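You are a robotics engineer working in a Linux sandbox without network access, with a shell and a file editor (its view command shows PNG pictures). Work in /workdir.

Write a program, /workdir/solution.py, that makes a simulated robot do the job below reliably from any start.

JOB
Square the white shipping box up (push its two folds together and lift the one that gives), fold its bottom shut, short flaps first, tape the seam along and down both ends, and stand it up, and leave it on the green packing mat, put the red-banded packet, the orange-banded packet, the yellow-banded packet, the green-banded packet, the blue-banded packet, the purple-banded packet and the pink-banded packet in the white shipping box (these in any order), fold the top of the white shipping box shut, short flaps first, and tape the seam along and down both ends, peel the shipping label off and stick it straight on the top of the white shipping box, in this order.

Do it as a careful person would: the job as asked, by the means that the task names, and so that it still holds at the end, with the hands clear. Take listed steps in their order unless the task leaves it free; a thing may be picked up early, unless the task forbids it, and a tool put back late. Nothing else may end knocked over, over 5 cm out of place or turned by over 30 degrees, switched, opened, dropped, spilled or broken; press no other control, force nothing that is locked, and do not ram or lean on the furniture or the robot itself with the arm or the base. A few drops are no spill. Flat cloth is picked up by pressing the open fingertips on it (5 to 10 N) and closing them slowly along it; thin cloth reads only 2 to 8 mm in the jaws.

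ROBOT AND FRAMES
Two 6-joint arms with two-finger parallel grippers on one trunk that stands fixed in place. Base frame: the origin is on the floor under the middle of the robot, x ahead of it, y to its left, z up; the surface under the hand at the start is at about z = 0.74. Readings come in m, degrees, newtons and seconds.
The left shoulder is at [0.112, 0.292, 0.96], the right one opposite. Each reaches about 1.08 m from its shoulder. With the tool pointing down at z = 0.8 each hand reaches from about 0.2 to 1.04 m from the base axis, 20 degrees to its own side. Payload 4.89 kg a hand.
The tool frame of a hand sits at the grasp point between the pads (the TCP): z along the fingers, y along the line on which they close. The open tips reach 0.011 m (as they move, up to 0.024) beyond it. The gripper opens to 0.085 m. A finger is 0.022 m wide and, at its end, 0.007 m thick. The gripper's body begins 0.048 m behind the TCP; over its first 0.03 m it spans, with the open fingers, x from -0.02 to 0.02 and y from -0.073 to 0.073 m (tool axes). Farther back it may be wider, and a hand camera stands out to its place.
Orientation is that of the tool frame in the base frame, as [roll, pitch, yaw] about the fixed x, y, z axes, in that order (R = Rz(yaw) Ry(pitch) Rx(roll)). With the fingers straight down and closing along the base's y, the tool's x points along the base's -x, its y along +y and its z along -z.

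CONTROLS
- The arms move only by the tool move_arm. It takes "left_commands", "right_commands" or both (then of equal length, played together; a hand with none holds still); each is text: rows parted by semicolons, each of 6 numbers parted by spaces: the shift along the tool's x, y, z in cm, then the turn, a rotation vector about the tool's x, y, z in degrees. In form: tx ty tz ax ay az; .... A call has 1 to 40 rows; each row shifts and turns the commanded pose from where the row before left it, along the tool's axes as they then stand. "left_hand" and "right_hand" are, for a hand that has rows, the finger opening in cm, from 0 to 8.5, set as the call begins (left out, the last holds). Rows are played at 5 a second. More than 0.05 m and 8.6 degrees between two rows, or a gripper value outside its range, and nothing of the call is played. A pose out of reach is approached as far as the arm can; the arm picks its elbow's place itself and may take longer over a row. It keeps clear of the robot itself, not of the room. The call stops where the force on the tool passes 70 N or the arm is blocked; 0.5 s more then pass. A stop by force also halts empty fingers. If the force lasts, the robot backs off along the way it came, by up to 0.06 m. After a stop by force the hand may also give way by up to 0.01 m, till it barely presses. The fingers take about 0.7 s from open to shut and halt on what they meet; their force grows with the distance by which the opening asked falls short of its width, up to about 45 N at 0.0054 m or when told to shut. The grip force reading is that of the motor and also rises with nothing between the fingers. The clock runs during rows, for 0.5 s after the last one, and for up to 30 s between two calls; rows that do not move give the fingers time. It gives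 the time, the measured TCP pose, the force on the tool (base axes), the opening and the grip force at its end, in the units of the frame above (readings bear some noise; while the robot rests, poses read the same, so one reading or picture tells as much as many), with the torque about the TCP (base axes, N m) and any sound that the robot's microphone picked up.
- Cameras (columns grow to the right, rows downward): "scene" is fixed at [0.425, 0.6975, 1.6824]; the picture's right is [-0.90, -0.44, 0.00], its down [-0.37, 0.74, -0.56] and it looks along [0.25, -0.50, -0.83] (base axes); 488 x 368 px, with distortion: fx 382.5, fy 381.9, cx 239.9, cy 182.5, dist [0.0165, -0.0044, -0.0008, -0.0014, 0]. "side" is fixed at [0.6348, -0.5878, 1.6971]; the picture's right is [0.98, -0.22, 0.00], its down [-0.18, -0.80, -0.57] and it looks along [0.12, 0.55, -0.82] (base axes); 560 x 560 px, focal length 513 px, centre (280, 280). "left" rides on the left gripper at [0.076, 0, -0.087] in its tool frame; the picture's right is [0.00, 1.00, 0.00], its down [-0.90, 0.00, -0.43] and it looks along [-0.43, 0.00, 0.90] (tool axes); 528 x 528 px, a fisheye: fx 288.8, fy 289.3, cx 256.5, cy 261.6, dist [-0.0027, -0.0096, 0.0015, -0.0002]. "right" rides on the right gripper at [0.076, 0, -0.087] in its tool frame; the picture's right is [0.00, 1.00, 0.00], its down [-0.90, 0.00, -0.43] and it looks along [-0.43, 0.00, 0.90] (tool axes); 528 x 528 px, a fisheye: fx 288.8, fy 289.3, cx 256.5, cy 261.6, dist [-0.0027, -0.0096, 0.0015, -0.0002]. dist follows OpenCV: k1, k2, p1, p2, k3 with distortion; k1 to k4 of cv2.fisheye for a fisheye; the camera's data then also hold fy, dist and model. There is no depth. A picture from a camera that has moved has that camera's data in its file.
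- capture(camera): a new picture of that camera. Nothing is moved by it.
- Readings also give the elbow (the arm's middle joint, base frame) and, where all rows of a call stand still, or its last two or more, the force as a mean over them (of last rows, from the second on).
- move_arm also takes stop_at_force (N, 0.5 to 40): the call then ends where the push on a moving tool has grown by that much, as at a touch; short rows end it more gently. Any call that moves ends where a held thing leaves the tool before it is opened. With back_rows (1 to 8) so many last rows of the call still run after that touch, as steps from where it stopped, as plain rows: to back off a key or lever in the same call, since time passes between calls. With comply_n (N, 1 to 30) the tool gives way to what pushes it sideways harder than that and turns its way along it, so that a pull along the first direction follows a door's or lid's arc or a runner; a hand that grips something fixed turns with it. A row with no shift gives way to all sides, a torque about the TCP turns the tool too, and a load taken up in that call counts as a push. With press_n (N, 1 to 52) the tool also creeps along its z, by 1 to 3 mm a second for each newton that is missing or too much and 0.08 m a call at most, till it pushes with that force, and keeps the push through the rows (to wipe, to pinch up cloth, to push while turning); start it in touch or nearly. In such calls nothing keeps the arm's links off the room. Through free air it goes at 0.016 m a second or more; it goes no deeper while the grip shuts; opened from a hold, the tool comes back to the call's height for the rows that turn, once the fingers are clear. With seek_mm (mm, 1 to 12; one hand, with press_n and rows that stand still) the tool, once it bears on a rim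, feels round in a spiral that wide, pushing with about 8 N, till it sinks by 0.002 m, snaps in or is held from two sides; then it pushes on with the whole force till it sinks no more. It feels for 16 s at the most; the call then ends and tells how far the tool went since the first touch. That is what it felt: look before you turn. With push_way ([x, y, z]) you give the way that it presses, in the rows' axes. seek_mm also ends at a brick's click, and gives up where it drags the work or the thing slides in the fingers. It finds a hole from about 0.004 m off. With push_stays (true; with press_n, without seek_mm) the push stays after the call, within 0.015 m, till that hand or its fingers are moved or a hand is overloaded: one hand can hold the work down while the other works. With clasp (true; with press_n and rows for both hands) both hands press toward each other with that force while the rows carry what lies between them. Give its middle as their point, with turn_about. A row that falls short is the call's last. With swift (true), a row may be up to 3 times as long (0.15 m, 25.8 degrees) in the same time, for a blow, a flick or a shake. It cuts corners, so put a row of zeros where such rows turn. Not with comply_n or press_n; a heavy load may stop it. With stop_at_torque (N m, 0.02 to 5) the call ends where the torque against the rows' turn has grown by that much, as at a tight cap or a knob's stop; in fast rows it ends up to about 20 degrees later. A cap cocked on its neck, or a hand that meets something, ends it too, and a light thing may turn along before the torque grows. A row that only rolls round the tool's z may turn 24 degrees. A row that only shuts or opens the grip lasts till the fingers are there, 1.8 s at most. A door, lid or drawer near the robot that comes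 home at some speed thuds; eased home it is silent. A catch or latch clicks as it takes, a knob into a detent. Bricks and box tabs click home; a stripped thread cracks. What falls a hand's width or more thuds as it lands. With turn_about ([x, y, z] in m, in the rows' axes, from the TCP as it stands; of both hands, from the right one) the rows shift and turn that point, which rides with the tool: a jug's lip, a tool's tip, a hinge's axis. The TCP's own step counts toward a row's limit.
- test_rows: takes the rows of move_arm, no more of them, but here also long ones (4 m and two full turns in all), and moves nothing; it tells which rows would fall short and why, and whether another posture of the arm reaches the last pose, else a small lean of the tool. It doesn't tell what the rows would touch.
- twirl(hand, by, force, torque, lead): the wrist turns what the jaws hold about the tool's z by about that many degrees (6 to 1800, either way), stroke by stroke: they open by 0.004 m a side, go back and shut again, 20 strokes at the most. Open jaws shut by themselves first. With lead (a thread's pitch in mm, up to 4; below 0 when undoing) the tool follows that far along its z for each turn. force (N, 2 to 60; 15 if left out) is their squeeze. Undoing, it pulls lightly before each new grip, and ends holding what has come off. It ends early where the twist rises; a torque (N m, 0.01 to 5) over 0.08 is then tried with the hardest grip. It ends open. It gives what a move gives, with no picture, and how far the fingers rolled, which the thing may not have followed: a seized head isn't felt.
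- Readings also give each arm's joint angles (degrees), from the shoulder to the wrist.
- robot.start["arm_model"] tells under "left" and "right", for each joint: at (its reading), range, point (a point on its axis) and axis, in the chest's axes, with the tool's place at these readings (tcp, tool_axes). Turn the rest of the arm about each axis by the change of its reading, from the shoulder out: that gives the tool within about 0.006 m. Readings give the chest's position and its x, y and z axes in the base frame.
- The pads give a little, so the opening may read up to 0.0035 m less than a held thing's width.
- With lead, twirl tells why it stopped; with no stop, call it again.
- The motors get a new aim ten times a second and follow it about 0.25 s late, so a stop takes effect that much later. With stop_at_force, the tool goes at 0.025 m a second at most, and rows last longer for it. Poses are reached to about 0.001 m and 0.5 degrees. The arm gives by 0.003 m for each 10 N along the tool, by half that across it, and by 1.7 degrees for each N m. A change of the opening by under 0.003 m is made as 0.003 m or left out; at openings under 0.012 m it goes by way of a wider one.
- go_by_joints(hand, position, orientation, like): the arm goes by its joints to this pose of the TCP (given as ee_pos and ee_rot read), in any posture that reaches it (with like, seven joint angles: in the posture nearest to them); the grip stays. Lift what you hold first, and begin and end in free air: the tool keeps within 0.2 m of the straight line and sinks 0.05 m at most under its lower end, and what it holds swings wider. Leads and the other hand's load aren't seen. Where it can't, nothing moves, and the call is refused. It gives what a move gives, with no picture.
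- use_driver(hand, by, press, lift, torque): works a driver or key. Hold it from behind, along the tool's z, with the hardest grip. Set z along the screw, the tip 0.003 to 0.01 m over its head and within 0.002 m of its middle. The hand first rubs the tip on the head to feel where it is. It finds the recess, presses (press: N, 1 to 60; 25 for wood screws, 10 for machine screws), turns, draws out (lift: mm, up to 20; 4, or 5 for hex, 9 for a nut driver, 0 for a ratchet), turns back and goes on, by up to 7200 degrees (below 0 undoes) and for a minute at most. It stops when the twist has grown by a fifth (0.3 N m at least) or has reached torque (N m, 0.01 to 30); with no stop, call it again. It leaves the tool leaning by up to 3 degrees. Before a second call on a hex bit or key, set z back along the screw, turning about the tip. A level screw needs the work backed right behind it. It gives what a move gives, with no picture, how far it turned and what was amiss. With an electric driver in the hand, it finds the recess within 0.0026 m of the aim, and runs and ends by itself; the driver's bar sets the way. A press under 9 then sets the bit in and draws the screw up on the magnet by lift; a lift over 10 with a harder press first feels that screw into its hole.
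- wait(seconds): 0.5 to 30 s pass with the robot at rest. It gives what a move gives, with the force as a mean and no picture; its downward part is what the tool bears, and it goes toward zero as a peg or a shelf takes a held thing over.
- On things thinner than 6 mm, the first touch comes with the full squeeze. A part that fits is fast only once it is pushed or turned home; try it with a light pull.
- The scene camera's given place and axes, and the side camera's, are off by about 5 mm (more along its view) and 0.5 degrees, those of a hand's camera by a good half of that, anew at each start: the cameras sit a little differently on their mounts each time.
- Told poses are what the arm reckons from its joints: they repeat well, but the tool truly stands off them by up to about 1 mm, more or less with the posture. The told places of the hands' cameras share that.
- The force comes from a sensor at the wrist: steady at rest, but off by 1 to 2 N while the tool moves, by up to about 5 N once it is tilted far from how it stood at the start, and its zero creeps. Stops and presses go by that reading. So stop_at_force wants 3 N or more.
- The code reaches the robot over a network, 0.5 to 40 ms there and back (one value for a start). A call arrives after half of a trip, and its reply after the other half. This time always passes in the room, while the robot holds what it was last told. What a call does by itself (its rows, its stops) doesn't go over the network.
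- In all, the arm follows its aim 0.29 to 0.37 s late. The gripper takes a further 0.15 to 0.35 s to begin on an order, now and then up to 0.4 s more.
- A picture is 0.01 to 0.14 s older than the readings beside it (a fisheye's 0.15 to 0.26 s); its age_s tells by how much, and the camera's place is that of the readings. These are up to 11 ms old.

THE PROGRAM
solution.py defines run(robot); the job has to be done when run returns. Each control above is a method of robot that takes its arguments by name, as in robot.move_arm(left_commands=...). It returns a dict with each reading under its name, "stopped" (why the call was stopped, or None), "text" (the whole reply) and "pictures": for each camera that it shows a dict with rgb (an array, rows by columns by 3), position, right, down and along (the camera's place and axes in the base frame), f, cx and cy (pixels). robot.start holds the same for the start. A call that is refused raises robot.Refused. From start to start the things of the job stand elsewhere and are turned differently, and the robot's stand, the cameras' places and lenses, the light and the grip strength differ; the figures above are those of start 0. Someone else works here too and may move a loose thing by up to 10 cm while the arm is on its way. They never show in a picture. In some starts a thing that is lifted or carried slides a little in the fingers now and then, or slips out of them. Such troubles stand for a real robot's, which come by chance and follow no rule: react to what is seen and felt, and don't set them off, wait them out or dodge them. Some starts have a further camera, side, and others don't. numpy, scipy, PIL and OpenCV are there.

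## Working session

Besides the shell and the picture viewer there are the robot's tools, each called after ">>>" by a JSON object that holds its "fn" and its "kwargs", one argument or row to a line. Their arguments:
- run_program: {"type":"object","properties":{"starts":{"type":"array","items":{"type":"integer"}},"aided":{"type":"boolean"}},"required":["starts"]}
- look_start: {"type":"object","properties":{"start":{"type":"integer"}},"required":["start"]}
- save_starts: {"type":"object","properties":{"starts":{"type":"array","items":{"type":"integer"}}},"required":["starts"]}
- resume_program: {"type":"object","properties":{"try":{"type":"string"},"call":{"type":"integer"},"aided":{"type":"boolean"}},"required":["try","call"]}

Start 0 reads:
clock: 0.0
left_ee_pos: [0.4539, 0.4363, 1.0071]
left_ee_rot: [-180.0, 0.0, -180.0]
left_wrist_force: [0.0, 0.0, 0.0]
left_torque: [0.0, 0.0, 0.0]
left_gripper_width: 0.0853
left_grip_force: 0.0
left_joint angles: [-22.3, -13.8, 0.0, 122.2, 108.4, 90.0, -22.2]
left_elbow: [-0.0308, 0.3749, 1.373]
right_ee_pos: [0.5611, -0.0025, 1.0635]
right_ee_rot: [180.0, 0.0, 180.0]
right_wrist_force: [0.0, 0.0, 0.0]
right_torque: [0.0, 0.0, 0.0]
right_gripper_width: 0.0853
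right_grip_force: 0.0
right_joint angles: [28.0, 20.6, 0.0, 77.0, 97.7, 90.0, 28.0]
right_elbow: [0.1889, -0.3439, 1.3579]
chest position: [0.0001, 0.0, 0.9599]
chest axes: [[1.0, 0.0, 0.0], [0.0, 1.0, 0.0], [0.0, 0.0, 1.0]]
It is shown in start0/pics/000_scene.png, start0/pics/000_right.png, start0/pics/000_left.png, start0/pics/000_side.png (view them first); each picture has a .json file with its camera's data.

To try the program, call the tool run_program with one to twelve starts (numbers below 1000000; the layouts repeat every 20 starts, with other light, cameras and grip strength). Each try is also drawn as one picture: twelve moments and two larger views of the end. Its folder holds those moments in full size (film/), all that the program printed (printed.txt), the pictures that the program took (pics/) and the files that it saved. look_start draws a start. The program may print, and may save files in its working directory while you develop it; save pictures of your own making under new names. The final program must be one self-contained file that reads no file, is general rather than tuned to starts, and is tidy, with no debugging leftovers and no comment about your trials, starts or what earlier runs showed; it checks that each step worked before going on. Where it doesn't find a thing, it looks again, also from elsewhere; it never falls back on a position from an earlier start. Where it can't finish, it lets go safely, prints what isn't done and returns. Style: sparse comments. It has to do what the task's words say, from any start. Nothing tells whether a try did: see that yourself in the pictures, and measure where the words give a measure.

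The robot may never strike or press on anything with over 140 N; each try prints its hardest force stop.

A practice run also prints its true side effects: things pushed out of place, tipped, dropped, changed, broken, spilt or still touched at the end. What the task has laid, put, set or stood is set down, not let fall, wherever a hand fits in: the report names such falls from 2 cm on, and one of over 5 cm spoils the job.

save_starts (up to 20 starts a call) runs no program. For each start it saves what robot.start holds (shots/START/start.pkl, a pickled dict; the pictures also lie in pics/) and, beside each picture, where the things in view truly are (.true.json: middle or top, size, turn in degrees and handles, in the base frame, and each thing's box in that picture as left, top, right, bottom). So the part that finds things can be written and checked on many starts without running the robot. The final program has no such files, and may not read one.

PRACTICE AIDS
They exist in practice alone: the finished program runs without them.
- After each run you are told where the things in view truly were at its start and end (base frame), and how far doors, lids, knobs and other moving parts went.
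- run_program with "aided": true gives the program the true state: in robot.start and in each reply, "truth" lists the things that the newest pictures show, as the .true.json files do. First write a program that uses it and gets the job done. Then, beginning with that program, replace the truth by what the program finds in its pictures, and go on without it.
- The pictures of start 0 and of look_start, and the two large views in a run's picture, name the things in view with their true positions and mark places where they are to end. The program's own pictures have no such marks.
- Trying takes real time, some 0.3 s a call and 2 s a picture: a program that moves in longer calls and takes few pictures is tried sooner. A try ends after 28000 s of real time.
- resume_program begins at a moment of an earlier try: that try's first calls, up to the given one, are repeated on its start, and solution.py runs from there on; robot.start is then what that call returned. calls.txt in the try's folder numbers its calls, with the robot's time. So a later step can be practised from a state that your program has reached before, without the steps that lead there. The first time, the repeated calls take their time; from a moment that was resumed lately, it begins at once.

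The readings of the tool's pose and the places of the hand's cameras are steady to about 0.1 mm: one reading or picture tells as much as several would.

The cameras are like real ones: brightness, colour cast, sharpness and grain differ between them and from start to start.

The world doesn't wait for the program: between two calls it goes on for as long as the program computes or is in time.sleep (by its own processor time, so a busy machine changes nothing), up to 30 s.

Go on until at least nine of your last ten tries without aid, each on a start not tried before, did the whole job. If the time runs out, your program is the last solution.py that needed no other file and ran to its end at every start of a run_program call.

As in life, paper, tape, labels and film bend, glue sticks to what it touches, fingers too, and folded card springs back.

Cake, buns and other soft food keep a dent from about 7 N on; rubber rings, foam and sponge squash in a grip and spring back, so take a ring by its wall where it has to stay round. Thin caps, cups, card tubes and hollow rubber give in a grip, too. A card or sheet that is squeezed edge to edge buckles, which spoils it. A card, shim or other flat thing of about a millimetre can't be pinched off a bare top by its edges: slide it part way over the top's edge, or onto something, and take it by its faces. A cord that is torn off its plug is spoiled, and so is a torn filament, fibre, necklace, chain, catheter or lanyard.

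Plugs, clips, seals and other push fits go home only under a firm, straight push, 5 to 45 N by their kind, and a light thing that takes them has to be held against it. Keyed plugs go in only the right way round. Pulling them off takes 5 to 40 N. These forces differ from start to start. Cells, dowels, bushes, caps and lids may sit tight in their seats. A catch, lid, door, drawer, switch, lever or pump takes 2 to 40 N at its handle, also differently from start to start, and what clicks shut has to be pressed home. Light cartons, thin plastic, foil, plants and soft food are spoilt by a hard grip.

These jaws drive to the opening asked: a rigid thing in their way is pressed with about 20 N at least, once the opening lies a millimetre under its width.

```bash
cd /workdir; ls -laR . | head -60; nproc; free -g; python3 -c "import sys, numpy, scipy, cv2, PIL; print(sys.version, numpy.__version__, scipy.__version__, cv2.__version__, PIL.__version__)"; cat start0/pics/*.json
```

```text
.:
total 16
drwxr-xr-x  4 agent agent 4096 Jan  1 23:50 .
drwxr-xr-x 22 root  root  4096 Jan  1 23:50 ..
drwxr-xr-x  2 agent agent 4096 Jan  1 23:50 pics
drwxr-xr-x  3 agent agent 4096 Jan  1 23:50 start0

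./pics:
total 8
drwxr-xr-x 2 agent agent 4096 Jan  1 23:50 .
drwxr-xr-x 4 agent agent 4096 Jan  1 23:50 ..

./start0:
total 12
drwxr-xr-x 3 agent agent 4096 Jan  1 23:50 .
drwxr-xr-x 4 agent agent 4096 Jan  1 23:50 ..
drwxr-xr-x 2 agent agent 4096 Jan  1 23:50 pics

./start0/pics:
total 1544
drwxr-xr-x 2 agent agent   4096 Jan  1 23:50 .
drwxr-xr-x 3 agent agent   4096 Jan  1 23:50 ..
-rw-r--r-- 1 agent agent    272 Jan  1  1970 000_left.json
-rw-r--r-- 1 agent agent 420488 Jan  1  1970 000_left.png
-rw-r--r-- 1 agent agent    273 Jan  1  1970 000_right.json
-rw-r--r-- 1 agent agent 400170 Jan  1  1970 000_right.png
-rw-r--r-- 1 agent agent    278 Jan  1  1970 000_scene.json
-rw-r--r-- 1 agent agent 273263 Jan  1  1970 000_scene.png
-rw-r--r-- 1 agent agent    199 Jan  1  1970 000_side.json
-rw-r--r-- 1 agent agent 456060 Jan  1  1970 000_side.png
2
               total        used        free      shared  buff/cache   available
Mem:               3           0           3           0           0           3
Swap:              0           0           0
3.13.15 (main, Aug  5 2026, 12:25:43) [GCC 15.3.0] 2.3.5 1.16.1 4.12.0 12.3.0
{"position": [0.3765, 0.4362, 1.094], "right": [0.0004, 1.0, 0.0009], "down": [0.9025, -0.0008, 0.4306], "along": [0.4306, 0.0007, -0.9025], "f": 288.8, "cx": 256.5, "cy": 261.6, "fy": 289.3, "dist": [-0.0027, -0.0096, 0.0015, -0.0002], "model": "fisheye", "age_s": 0.242}{"position": [0.485, -0.0032, 1.1508], "right": [0.0003, 1.0, 0.0011], "down": [0.9028, -0.0007, 0.4301], "along": [0.4301, 0.0008, -0.9028], "f": 288.8, "cx": 256.5, "cy": 261.6, "fy": 289.3, "dist": [-0.0027, -0.0096, 0.0015, -0.0002], "model": "fisheye", "age_s": 0.217}{"position": [0.425, 0.6975, 1.6824], "right": [-0.8966, -0.4428, 0.0], "down": [-0.3677, 0.7446, -0.5571], "along":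 [0.2467, -0.4995, -0.8304], "f": 382.5, "cx": 239.9, "cy": 182.5, "fy": 381.9, "dist": [0.0165, -0.0044, -0.0008, -0.0014, 0], "model": "radial", "age_s": 0.027}{"position": [0.6348, -0.5878, 1.6971], "right": [0.9761, -0.2175, 0.0], "down": [-0.1791, -0.8041, -0.5669], "along": [0.1233, 0.5534, -0.8238], "f": 513.1, "cx": 280.0, "cy": 280.0, "age_s": 0.045}
```

View /workdir/start0/pics/000_scene.png

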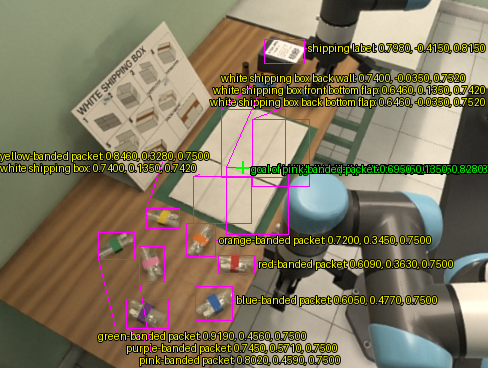

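View /workdir/start0/pics/000_side.png

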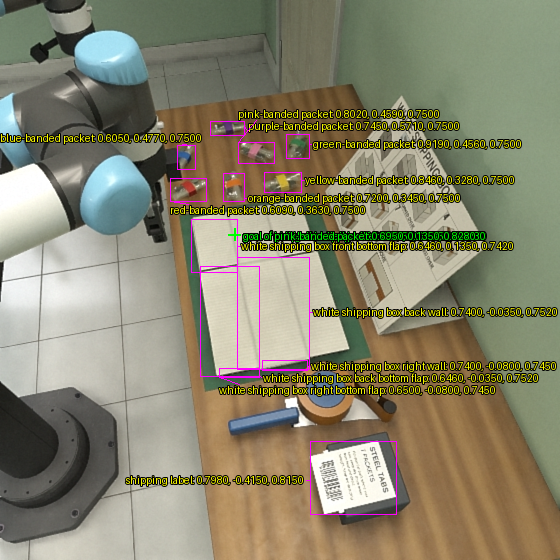

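View /workdir/start0/pics/000_left.png

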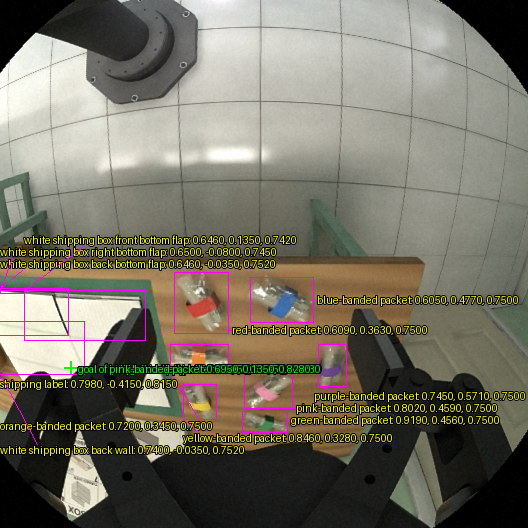

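View /workdir/start0/pics/000_right.png

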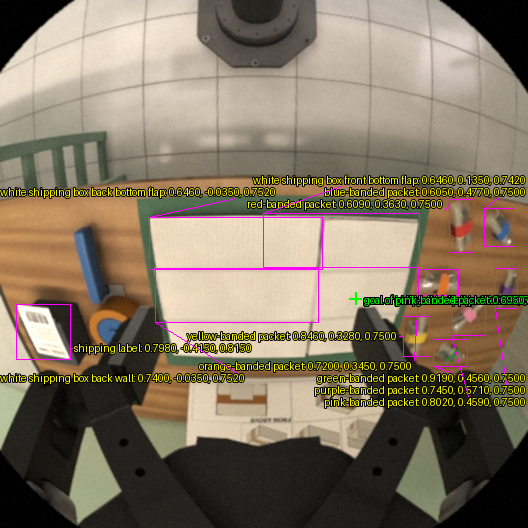

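>>> {"fn": "save_starts", "kwargs": {
  "starts": [0,1,2,3,4,5,6,7,8,9,10,11,12,13,14,15,16,17,18,19]
}}

```text
shots/0: start.pkl, pics/000_scene.true.json, pics/000_right.true.json, pics/000_left.true.json, pics/000_side.true.json
shots/1: start.pkl, pics/000_scene.true.json, pics/000_right.true.json, pics/000_left.true.json, pics/000_side.true.json
shots/2: start.pkl, pics/000_scene.true.json, pics/000_right.true.json, pics/000_left.true.json, pics/000_side.true.json
shots/3: start.pkl, pics/000_scene.true.json, pics/000_right.true.json, pics/000_left.true.json, pics/000_side.true.json
shots/4: start.pkl, pics/000_scene.true.json, pics/000_right.true.json, pics/000_left.true.json, pics/000_side.true.json
shots/5: start.pkl, pics/000_scene.true.json, pics/000_right.true.json, pics/000_left.true.json, pics/000_side.true.json
shots/6: start.pkl, pics/000_scene.true.json, pics/000_right.true.json, pics/000_left.true.json, pics/000_side.true.json
shots/7: start.pkl, pics/000_scene.true.json, pics/000_right.true.json, pics/000_left.true.json, pics/000_side.true.json
shots/8: start.pkl, pics/000_scene.true.json, pics/000_right.true.json, pics/000_left.true.json, pics/000_side.true.json
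shots/9: start.pkl, pics/000_scene.true.json, pics/000_right.true.json, pics/000_left.true.json, pics/000_side.true.json
shots/10: start.pkl, pics/000_scene.true.json, pics/000_right.true.json, pics/000_left.true.json, pics/000_side.true.json
shots/11: start.pkl, pics/000_scene.true.json, pics/000_right.true.json, pics/000_left.true.json, pics/000_side.true.json
shots/12: start.pkl, pics/000_scene.true.json, pics/000_right.true.json, pics/000_left.true.json, pics/000_side.true.json
shots/13: start.pkl, pics/000_scene.true.json, pics/000_right.true.json, pics/000_left.true.json, pics/000_side.true.json
shots/14: start.pkl, pics/000_scene.true.json, pics/000_right.true.json, pics/000_left.true.json, pics/000_side.true.json
shots/15: start.pkl, pics/000_scene.true.json, pics/000_right.true.json, pics/000_left.true.json, pics/000_side.true.json
shots/16: start.pkl, pics/000_scene.true.json, pics/000_right.true.json, pics/000_left.true.json, pics/000_side.true.json
shots/17: start.pkl, pics/000_scene.true.json, pics/000_right.true.json, pics/000_left.true.json, pics/000_side.true.json
shots/18: start.pkl, pics/000_scene.true.json, pics/000_right.true.json, pics/000_left.true.json, pics/000_side.true.json
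shots/19: start.pkl, pics/000_scene.true.json, pics/000_right.true.json, pics/000_left.true.json, pics/000_side.true.json
```

```bash
cd /workdir; ls shots/0 shots/0/pics; cat shots/0/pics/000_scene.true.json; echo; cat shots/0/pics/000_side.true.json; python3 - <<'E'
import pickle
d=pickle.load(open('shots/0/start.pkl','rb'))
for k,v in d.items():
    if k=='pictures':
        for c,p in v.items(): print(c,{a:(b if a!='rgb' else b.shape) for a,b in p.items()})
    else: print(k,':',v)
E
```

```text
shots/0:
pics
start.pkl

shots/0/pics:
000_left.json
000_left.png
000_left.true.json
000_right.json
000_right.png
000_right.true.json
000_scene.json
000_scene.png
000_scene.true.json
000_side.json
000_side.png
000_side.true.json
{"time_s": 0.0, "things": [{"name": "white shipping box", "centre": [0.74, 0.135, 0.742], "size": [0.26, 0.101, 0.004], "yaw": -90.0, "tilt": 0, "foot_top_z": [0.74, 0.743], "box": [193, 176, 251, 223]}, {"name": "green packing mat", "top": [0.748, 0.05, 0.74], "size": [0.47, 0.345], "yaw": 90.0}, {"name": "red-banded packet", "centre": [0.609, 0.363, 0.75], "size": [0.094, 0.043, 0.02], "yaw": -157.0, "tilt": 0, "foot_top_z": [0.74, 0.761], "box": [218, 255, 254, 273]}, {"name": "white shipping box inside", "top": [0.695, 0.135, 0.828], "size": [0.248, 0.158], "yaw": -90.0}, {"name": "orange-banded packet", "centre": [0.72, 0.345, 0.75], "size": [0.094, 0.043, 0.02], "yaw": -92.0, "tilt": 0, "foot_top_z": [0.74, 0.761], "box": [186, 223, 215, 256]}, {"name": "yellow-banded packet", "centre": [0.846, 0.328, 0.75], "size": [0.094, 0.043, 0.02], "yaw": 8.0, "tilt": 0, "foot_top_z": [0.74, 0.761], "box": [146, 208, 179, 228]}, {"name": "green-banded packet", "centre": [0.919, 0.456, 0.75], "size": [0.094, 0.043, 0.02], "yaw": 60.0, "tilt": 0, "foot_top_z":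 [0.74, 0.761], "box": [98, 232, 134, 259]}, {"name": "blue-banded packet", "centre": [0.605, 0.477, 0.75], "size": [0.094, 0.043, 0.02], "yaw": -121.0, "tilt": 0, "foot_top_z": [0.74, 0.761], "box": [195, 286, 232, 320]}, {"name": "purple-banded packet", "centre": [0.745, 0.571, 0.75], "size": [0.094, 0.043, 0.02], "yaw": -177.0, "tilt": 0, "foot_top_z": [0.74, 0.761], "box": [126, 299, 168, 328]}, {"name": "pink-banded packet", "centre": [0.802, 0.459, 0.75], "size": [0.094, 0.043, 0.02], "yaw": -40.0, "tilt": 0, "foot_top_z": [0.74, 0.761], "box": [139, 246, 164, 281]}, {"name": "shipping label", "centre": [0.798, -0.415, 0.815], "size": [0.092, 0.12, 0.0], "yaw": -90.0, "tilt": 0, "foot_top_z": [0.815, 0.816], "box": [264, 39, 304, 63]}, {"name": "white shipping box back bottom flap", "centre": [0.646, -0.035, 0.752], "handles": [[0.611, -0.077, 0.752]], "moves": "turns", "axis": [0.0, -1.0, 0.0], "pivot": [0.689, -0.035, 0.752], "now": 0.0, "shut_open": [90.0, 0.0], "box": [252, 119, 309, 186]}, {"name": "white shipping box right bottom flap", "centre": [0.65, -0.08, 0.745], "handles": [[0.615, -0.053, 0.744]], "moves": "turns", "axis": [0.0, 1.0, -0.03], "pivot": [0.693, -0.08, 0.745], "now": -0.0, "shut_open": [90.0, 0.0]}, {"name": "white shipping box front bottom flap", "centre": [0.646, 0.135, 0.742], "handles": [[0.611, 0.177, 0.742]], "moves": "turns", "axis": [0.0, 1.0, 0.0], "pivot": [0.689, 0.135, 0.742], "now": 0.0, "shut_open": [90.0, 0.0], "box": [226, 167, 288, 234]}, {"name": "white shipping box back wall", "centre": [0.74, -0.035, 0.752], "moves": "turns", "axis": [-1.0, 0.0, 0.0], "pivot": [0.74, -0.165, 0.75], "now": 178.0, "shut_open": [90.0, 0.0], "box": [221, 109, 285, 177]}, {"name": "white shipping box right wall", "centre": [0.74, -0.08, 0.745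], "moves": "turns", "axis": [-1.0, 0.0, 0.0], "pivot": [0.74, 0.005, 0.743], "now": 2.0, "shut_open": [90.0, 0.0]}]}
{"time_s": 0.0, "things": [{"name": "white shipping box", "centre": [0.74, 0.135, 0.742], "size": [0.26, 0.101, 0.004], "yaw": -90.0, "tilt": 0, "foot_top_z": [0.74, 0.743]}, {"name": "green packing mat", "top": [0.748, 0.05, 0.74], "size": [0.47, 0.345], "yaw": 90.0}, {"name": "red-banded packet", "centre": [0.609, 0.363, 0.75], "size": [0.094, 0.043, 0.02], "yaw": -157.0, "tilt": 0, "foot_top_z": [0.74, 0.761], "box": [170, 178, 206, 201]}, {"name": "white shipping box inside", "top": [0.695, 0.135, 0.828], "size": [0.248, 0.158], "yaw": -90.0}, {"name": "orange-banded packet", "centre": [0.72, 0.345, 0.75], "size": [0.094, 0.043, 0.02], "yaw": -92.0, "tilt": 0, "foot_top_z": [0.74, 0.761], "box": [223, 173, 244, 201]}, {"name": "yellow-banded packet", "centre": [0.846, 0.328, 0.75], "size": [0.094, 0.043, 0.02], "yaw": 8.0, "tilt": 0, "foot_top_z": [0.74, 0.761], "box": [264, 172, 301, 192]}, {"name": "green-banded packet", "centre": [0.919, 0.456, 0.75], "size": [0.094, 0.043, 0.02], "yaw": 60.0, "tilt": 0, "foot_top_z": [0.74, 0.761], "box": [286, 134, 309, 158]}, {"name": "blue-banded packet", "centre": [0.605, 0.477, 0.75], "size": [0.094, 0.043, 0.02], "yaw": -121.0, "tilt": 0, "foot_top_z": [0.74, 0.761], "box": [177, 145, 195, 169]}, {"name": "purple-banded packet", "centre": [0.745, 0.571, 0.75], "size": [0.094, 0.043, 0.02], "yaw": -177.0, "tilt": 0, "foot_top_z": [0.74, 0.761], "box": [210, 121, 244, 135]}, {"name": "pink-banded packet", "centre": [0.802, 0.459, 0.75], "size": [0.094, 0.043, 0.02], "yaw": -40.0, "tilt": 0, "foot_top_z": [0.74, 0.761], "box": [238, 142, 274, 163]}, {"name": "shipping label", "centre": [0.798, -0.415, 0.815], "size":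 [0.092, 0.12, 0.0], "yaw": -90.0, "tilt": 0, "foot_top_z": [0.815, 0.816], "box": [310, 441, 396, 514]}, {"name": "white shipping box back bottom flap", "centre": [0.646, -0.035, 0.752], "handles": [[0.611, -0.077, 0.752]], "moves": "turns", "axis": [0.0, -1.0, 0.0], "pivot": [0.689, -0.035, 0.752], "now": 0.0, "shut_open": [90.0, 0.0], "box": [200, 266, 259, 376]}, {"name": "white shipping box right bottom flap", "centre": [0.65, -0.08, 0.745], "handles": [[0.615, -0.053, 0.744]], "moves": "turns", "axis": [0.0, 1.0, -0.03], "pivot": [0.693, -0.08, 0.745], "now": -0.0, "shut_open": [90.0, 0.0], "box": [219, 368, 259, 377]}, {"name": "white shipping box front bottom flap", "centre": [0.646, 0.135, 0.742], "handles": [[0.611, 0.177, 0.742]], "moves": "turns", "axis": [0.0, 1.0, 0.0], "pivot": [0.689, 0.135, 0.742], "now": 0.0, "shut_open": [90.0, 0.0], "box": [191, 219, 237, 272]}, {"name": "white shipping box back wall", "centre": [0.74, -0.035, 0.752], "moves": "turns", "axis": [-1.0, 0.0, 0.0], "pivot": [0.74, -0.165, 0.75], "now": 178.0, "shut_open": [90.0, 0.0], "box": [237, 257, 309, 369]}, {"name": "white shipping box right wall", "centre": [0.74, -0.08, 0.745], "moves": "turns", "axis": [-1.0, 0.0, 0.0], "pivot": [0.74, 0.005, 0.743], "now": 2.0, "shut_open": [90.0, 0.0], "box": [262, 360, 307, 370]}]}stopped : None
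text : clock: 0.0
left_ee_pos: [0.4539, 0.4363, 1.0071]
left_ee_rot: [-180.0, 0.0, -180.0]
left_wrist_force: [0.0, 0.0, 0.0]
left_torque: [0.0, 0.0, 0.0]
left_gripper_width: 0.0853
left_grip_force: 0.0
left_joint angles: [-22.3, -13.8, 0.0, 122.2, 108.4, 90.0, -22.2]
left_elbow: [-0.0308, 0.3749, 1.373]
right_ee_pos: [0.5611, -0.0025, 1.0635]
right_ee_rot: [180.0, 0.0, 180.0]
right_wrist_force: [0.0, 0.0, 0.0]
right_torque: [0.0, 0.0, 0.0]
right_gripper_width: 0.0853
right_grip_force: 0.0
right_joint angles: [28.0, 20.6, 0.0, 77.0, 97.7, 90.0, 28.0]
right_elbow: [0.1889, -0.3439, 1.3579]
chest position: [0.0001, 0.0, 0.9599]
chest axes: [[1.0, 0.0, 0.0], [0.0, 1.0, 0.0], [0.0, 0.0, 1.0]]
clock : 0.0
left_ee_pos : [0.4539, 0.4363, 1.0071]
left_ee_rot : [-180.0, 0.0, -180.0]
left_wrist_force : [0.0, 0.0, 0.0]
left_torque : [0.0, 0.0, 0.0]
left_gripper_width : 0.0853
left_grip_force : 0.0
left_joint angles : [-22.3, -13.8, 0.0, 122.2, 108.4, 90.0, -22.2]
left_elbow : [-0.0308, 0.3749, 1.373]
right_ee_pos : [0.5611, -0.0025, 1.0635]
right_ee_rot : [180.0, 0.0, 180.0]
right_wrist_force : [0.0, 0.0, 0.0]
right_torque : [0.0, 0.0, 0.0]
right_gripper_width : 0.0853
right_grip_force : 0.0
right_joint angles : [28.0, 20.6, 0.0, 77.0, 97.7, 90.0, 28.0]
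right_elbow : [0.1889, -0.3439, 1.3579]
chest position : [0.0001, 0.0, 0.9599]
chest axes : [[1.0, 0.0, 0.0], [0.0, 1.0, 0.0], [0.0, 0.0, 1.0]]
scene {'position': array([0.425 , 0.6975, 1.6824]), 'right': array([-0.8966, -0.4428,  0.    ]), 'down': array([-0.3677,  0.7446, -0.5571]), 'along': array([ 0.2467, -0.4995, -0.8304]), 'f': 382.5, 'cx': 239.9, 'cy': 182.5, 'fy': 381.9, 'dist': array([ 0.0165, -0.0044, -0.0008, -0.0014,  0.    ]), 'model': 'radial', 'age_s': 0.027, 'rgb': (368, 488, 3)}
right {'position': array([ 0.485 , -0.0032,  1.1508]), 'right': array([3.0e-04, 1.0e+00, 1.1e-03]), 'down': array([ 9.028e-01, -7.000e-04,  4.301e-01]), 'along': array([ 4.301e-01,  8.000e-04, -9.028e-01]), 'f': 288.8, 'cx': 256.5, 'cy': 261.6, 'fy': 289.3, 'dist': array([-0.0027, -0.0096,  0.0015, -0.0002]), 'model': 'fisheye', 'age_s': 0.217, 'rgb': (528, 528, 3)}
left {'position': array([0.3765, 0.4362, 1.094 ]), 'right': array([4.e-04, 1.e+00, 9.e-04]), 'down': array([ 9.025e-01, -8.000e-04,  4.306e-01]), 'along': array([ 4.306e-01,  7.000e-04, -9.025e-01]), 'f': 288.8, 'cx': 256.5, 'cy': 261.6, 'fy': 289.3, 'dist': array([-0.0027, -0.0096,  0.0015, -0.0002]), 'model': 'fisheye', 'age_s': 0.242, 'rgb': (528, 528, 3)}
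side {'position': array([ 0.6348, -0.5878,  1.6971]), 'right': array([ 0.9761, -0.2175,  0.    ]), 'down': array([-0.1791, -0.8041, -0.5669]), 'along': array([ 0.1233,  0.5534, -0.8238]), 'f': 513.1, 'cx': 280.0, 'cy': 280.0, 'age_s': 0.045, 'rgb': (560, 560, 3)}
arm_model : {'left': {'at': [-22.25, -13.78, 0.0, 122.19, 108.42, 89.98, -22.22], 'range': [[-170.0, 170.0], [-95.0, 112.0], [0.0, 0.0], [2.0, 164.0], [-66.0, 273.0], [-170.0, 170.0], [-175.0, 175.0]], 'point': [[0.06, 0.42, 0.0], [0.1123, 0.2923, 0.0], [0.1123, 0.2923, 0.0], [-0.0311, 0.3752, 0.4128], [0.3132, 0.516, 0.289], [0.3613, 0.3985, 0.289], [0.4539, 0.4363, 0.189]], 'axis': [[0.0, 0.0, -1.0], [-0.3787, 0.9255, 0.0], [0.0, 0.0, 0.0], [-0.3787, 0.9255, 0.0], [0.3787, -0.9255, 0.0], [0.9255, 0.3787, 0.0003], [-0.0003, 0.0002, 1.0]], 'slides': [False, False, False, False, False, False, False], 'tcp': [0.4539, 0.4363, 0.047], 'tool_axes': [[-1.0, -0.0006, -0.0003], [-0.0006, 1.0, -0.0002], [0.0003, -0.0002, -1.0]]}, 'right': {'at': [27.97, 20.62, 0.0, 77.03, 97.66, 90.0, 27.95], 'range': [[-170.0, 170.0], [-95.0, 112.0], [0.0, 0.0], [2.0, 164.0], [-66.0, 273.0], [-170.0, 170.0], [-175.0, 175.0]], 'point': [[0.06, -0.42, 0.0], [-0.0047, -0.2981, 0.0], [-0.0047, -0.2981, 0.0], [0.1889, -0.3436, 0.3978], [0.532, -0.1614, 0.3456], [0.4725, -0.0493, 0.3456], [0.5608, -0.0024, 0.2457]], 'axis': [[0.0, 0.0, 1.0], [-0.469, 0.8832, 0.0], [0.0, 0.0, 0.0], [-0.469, 0.8832, 0.0], [0.469, -0.8832, 0.0], [-0.8832, -0.469, -0.0003], [0.0003, 0.0002, -1.0]], 'slides': [False, False, False, False, False, False, False], 'tcp': [0.5609, -0.0023, 0.1036], 'tool_axes': [[-1.0, -0.0003, -0.0003], [-0.0003, 1.0, 0.0002], [0.0003, 0.0002, -1.0]]}}
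```

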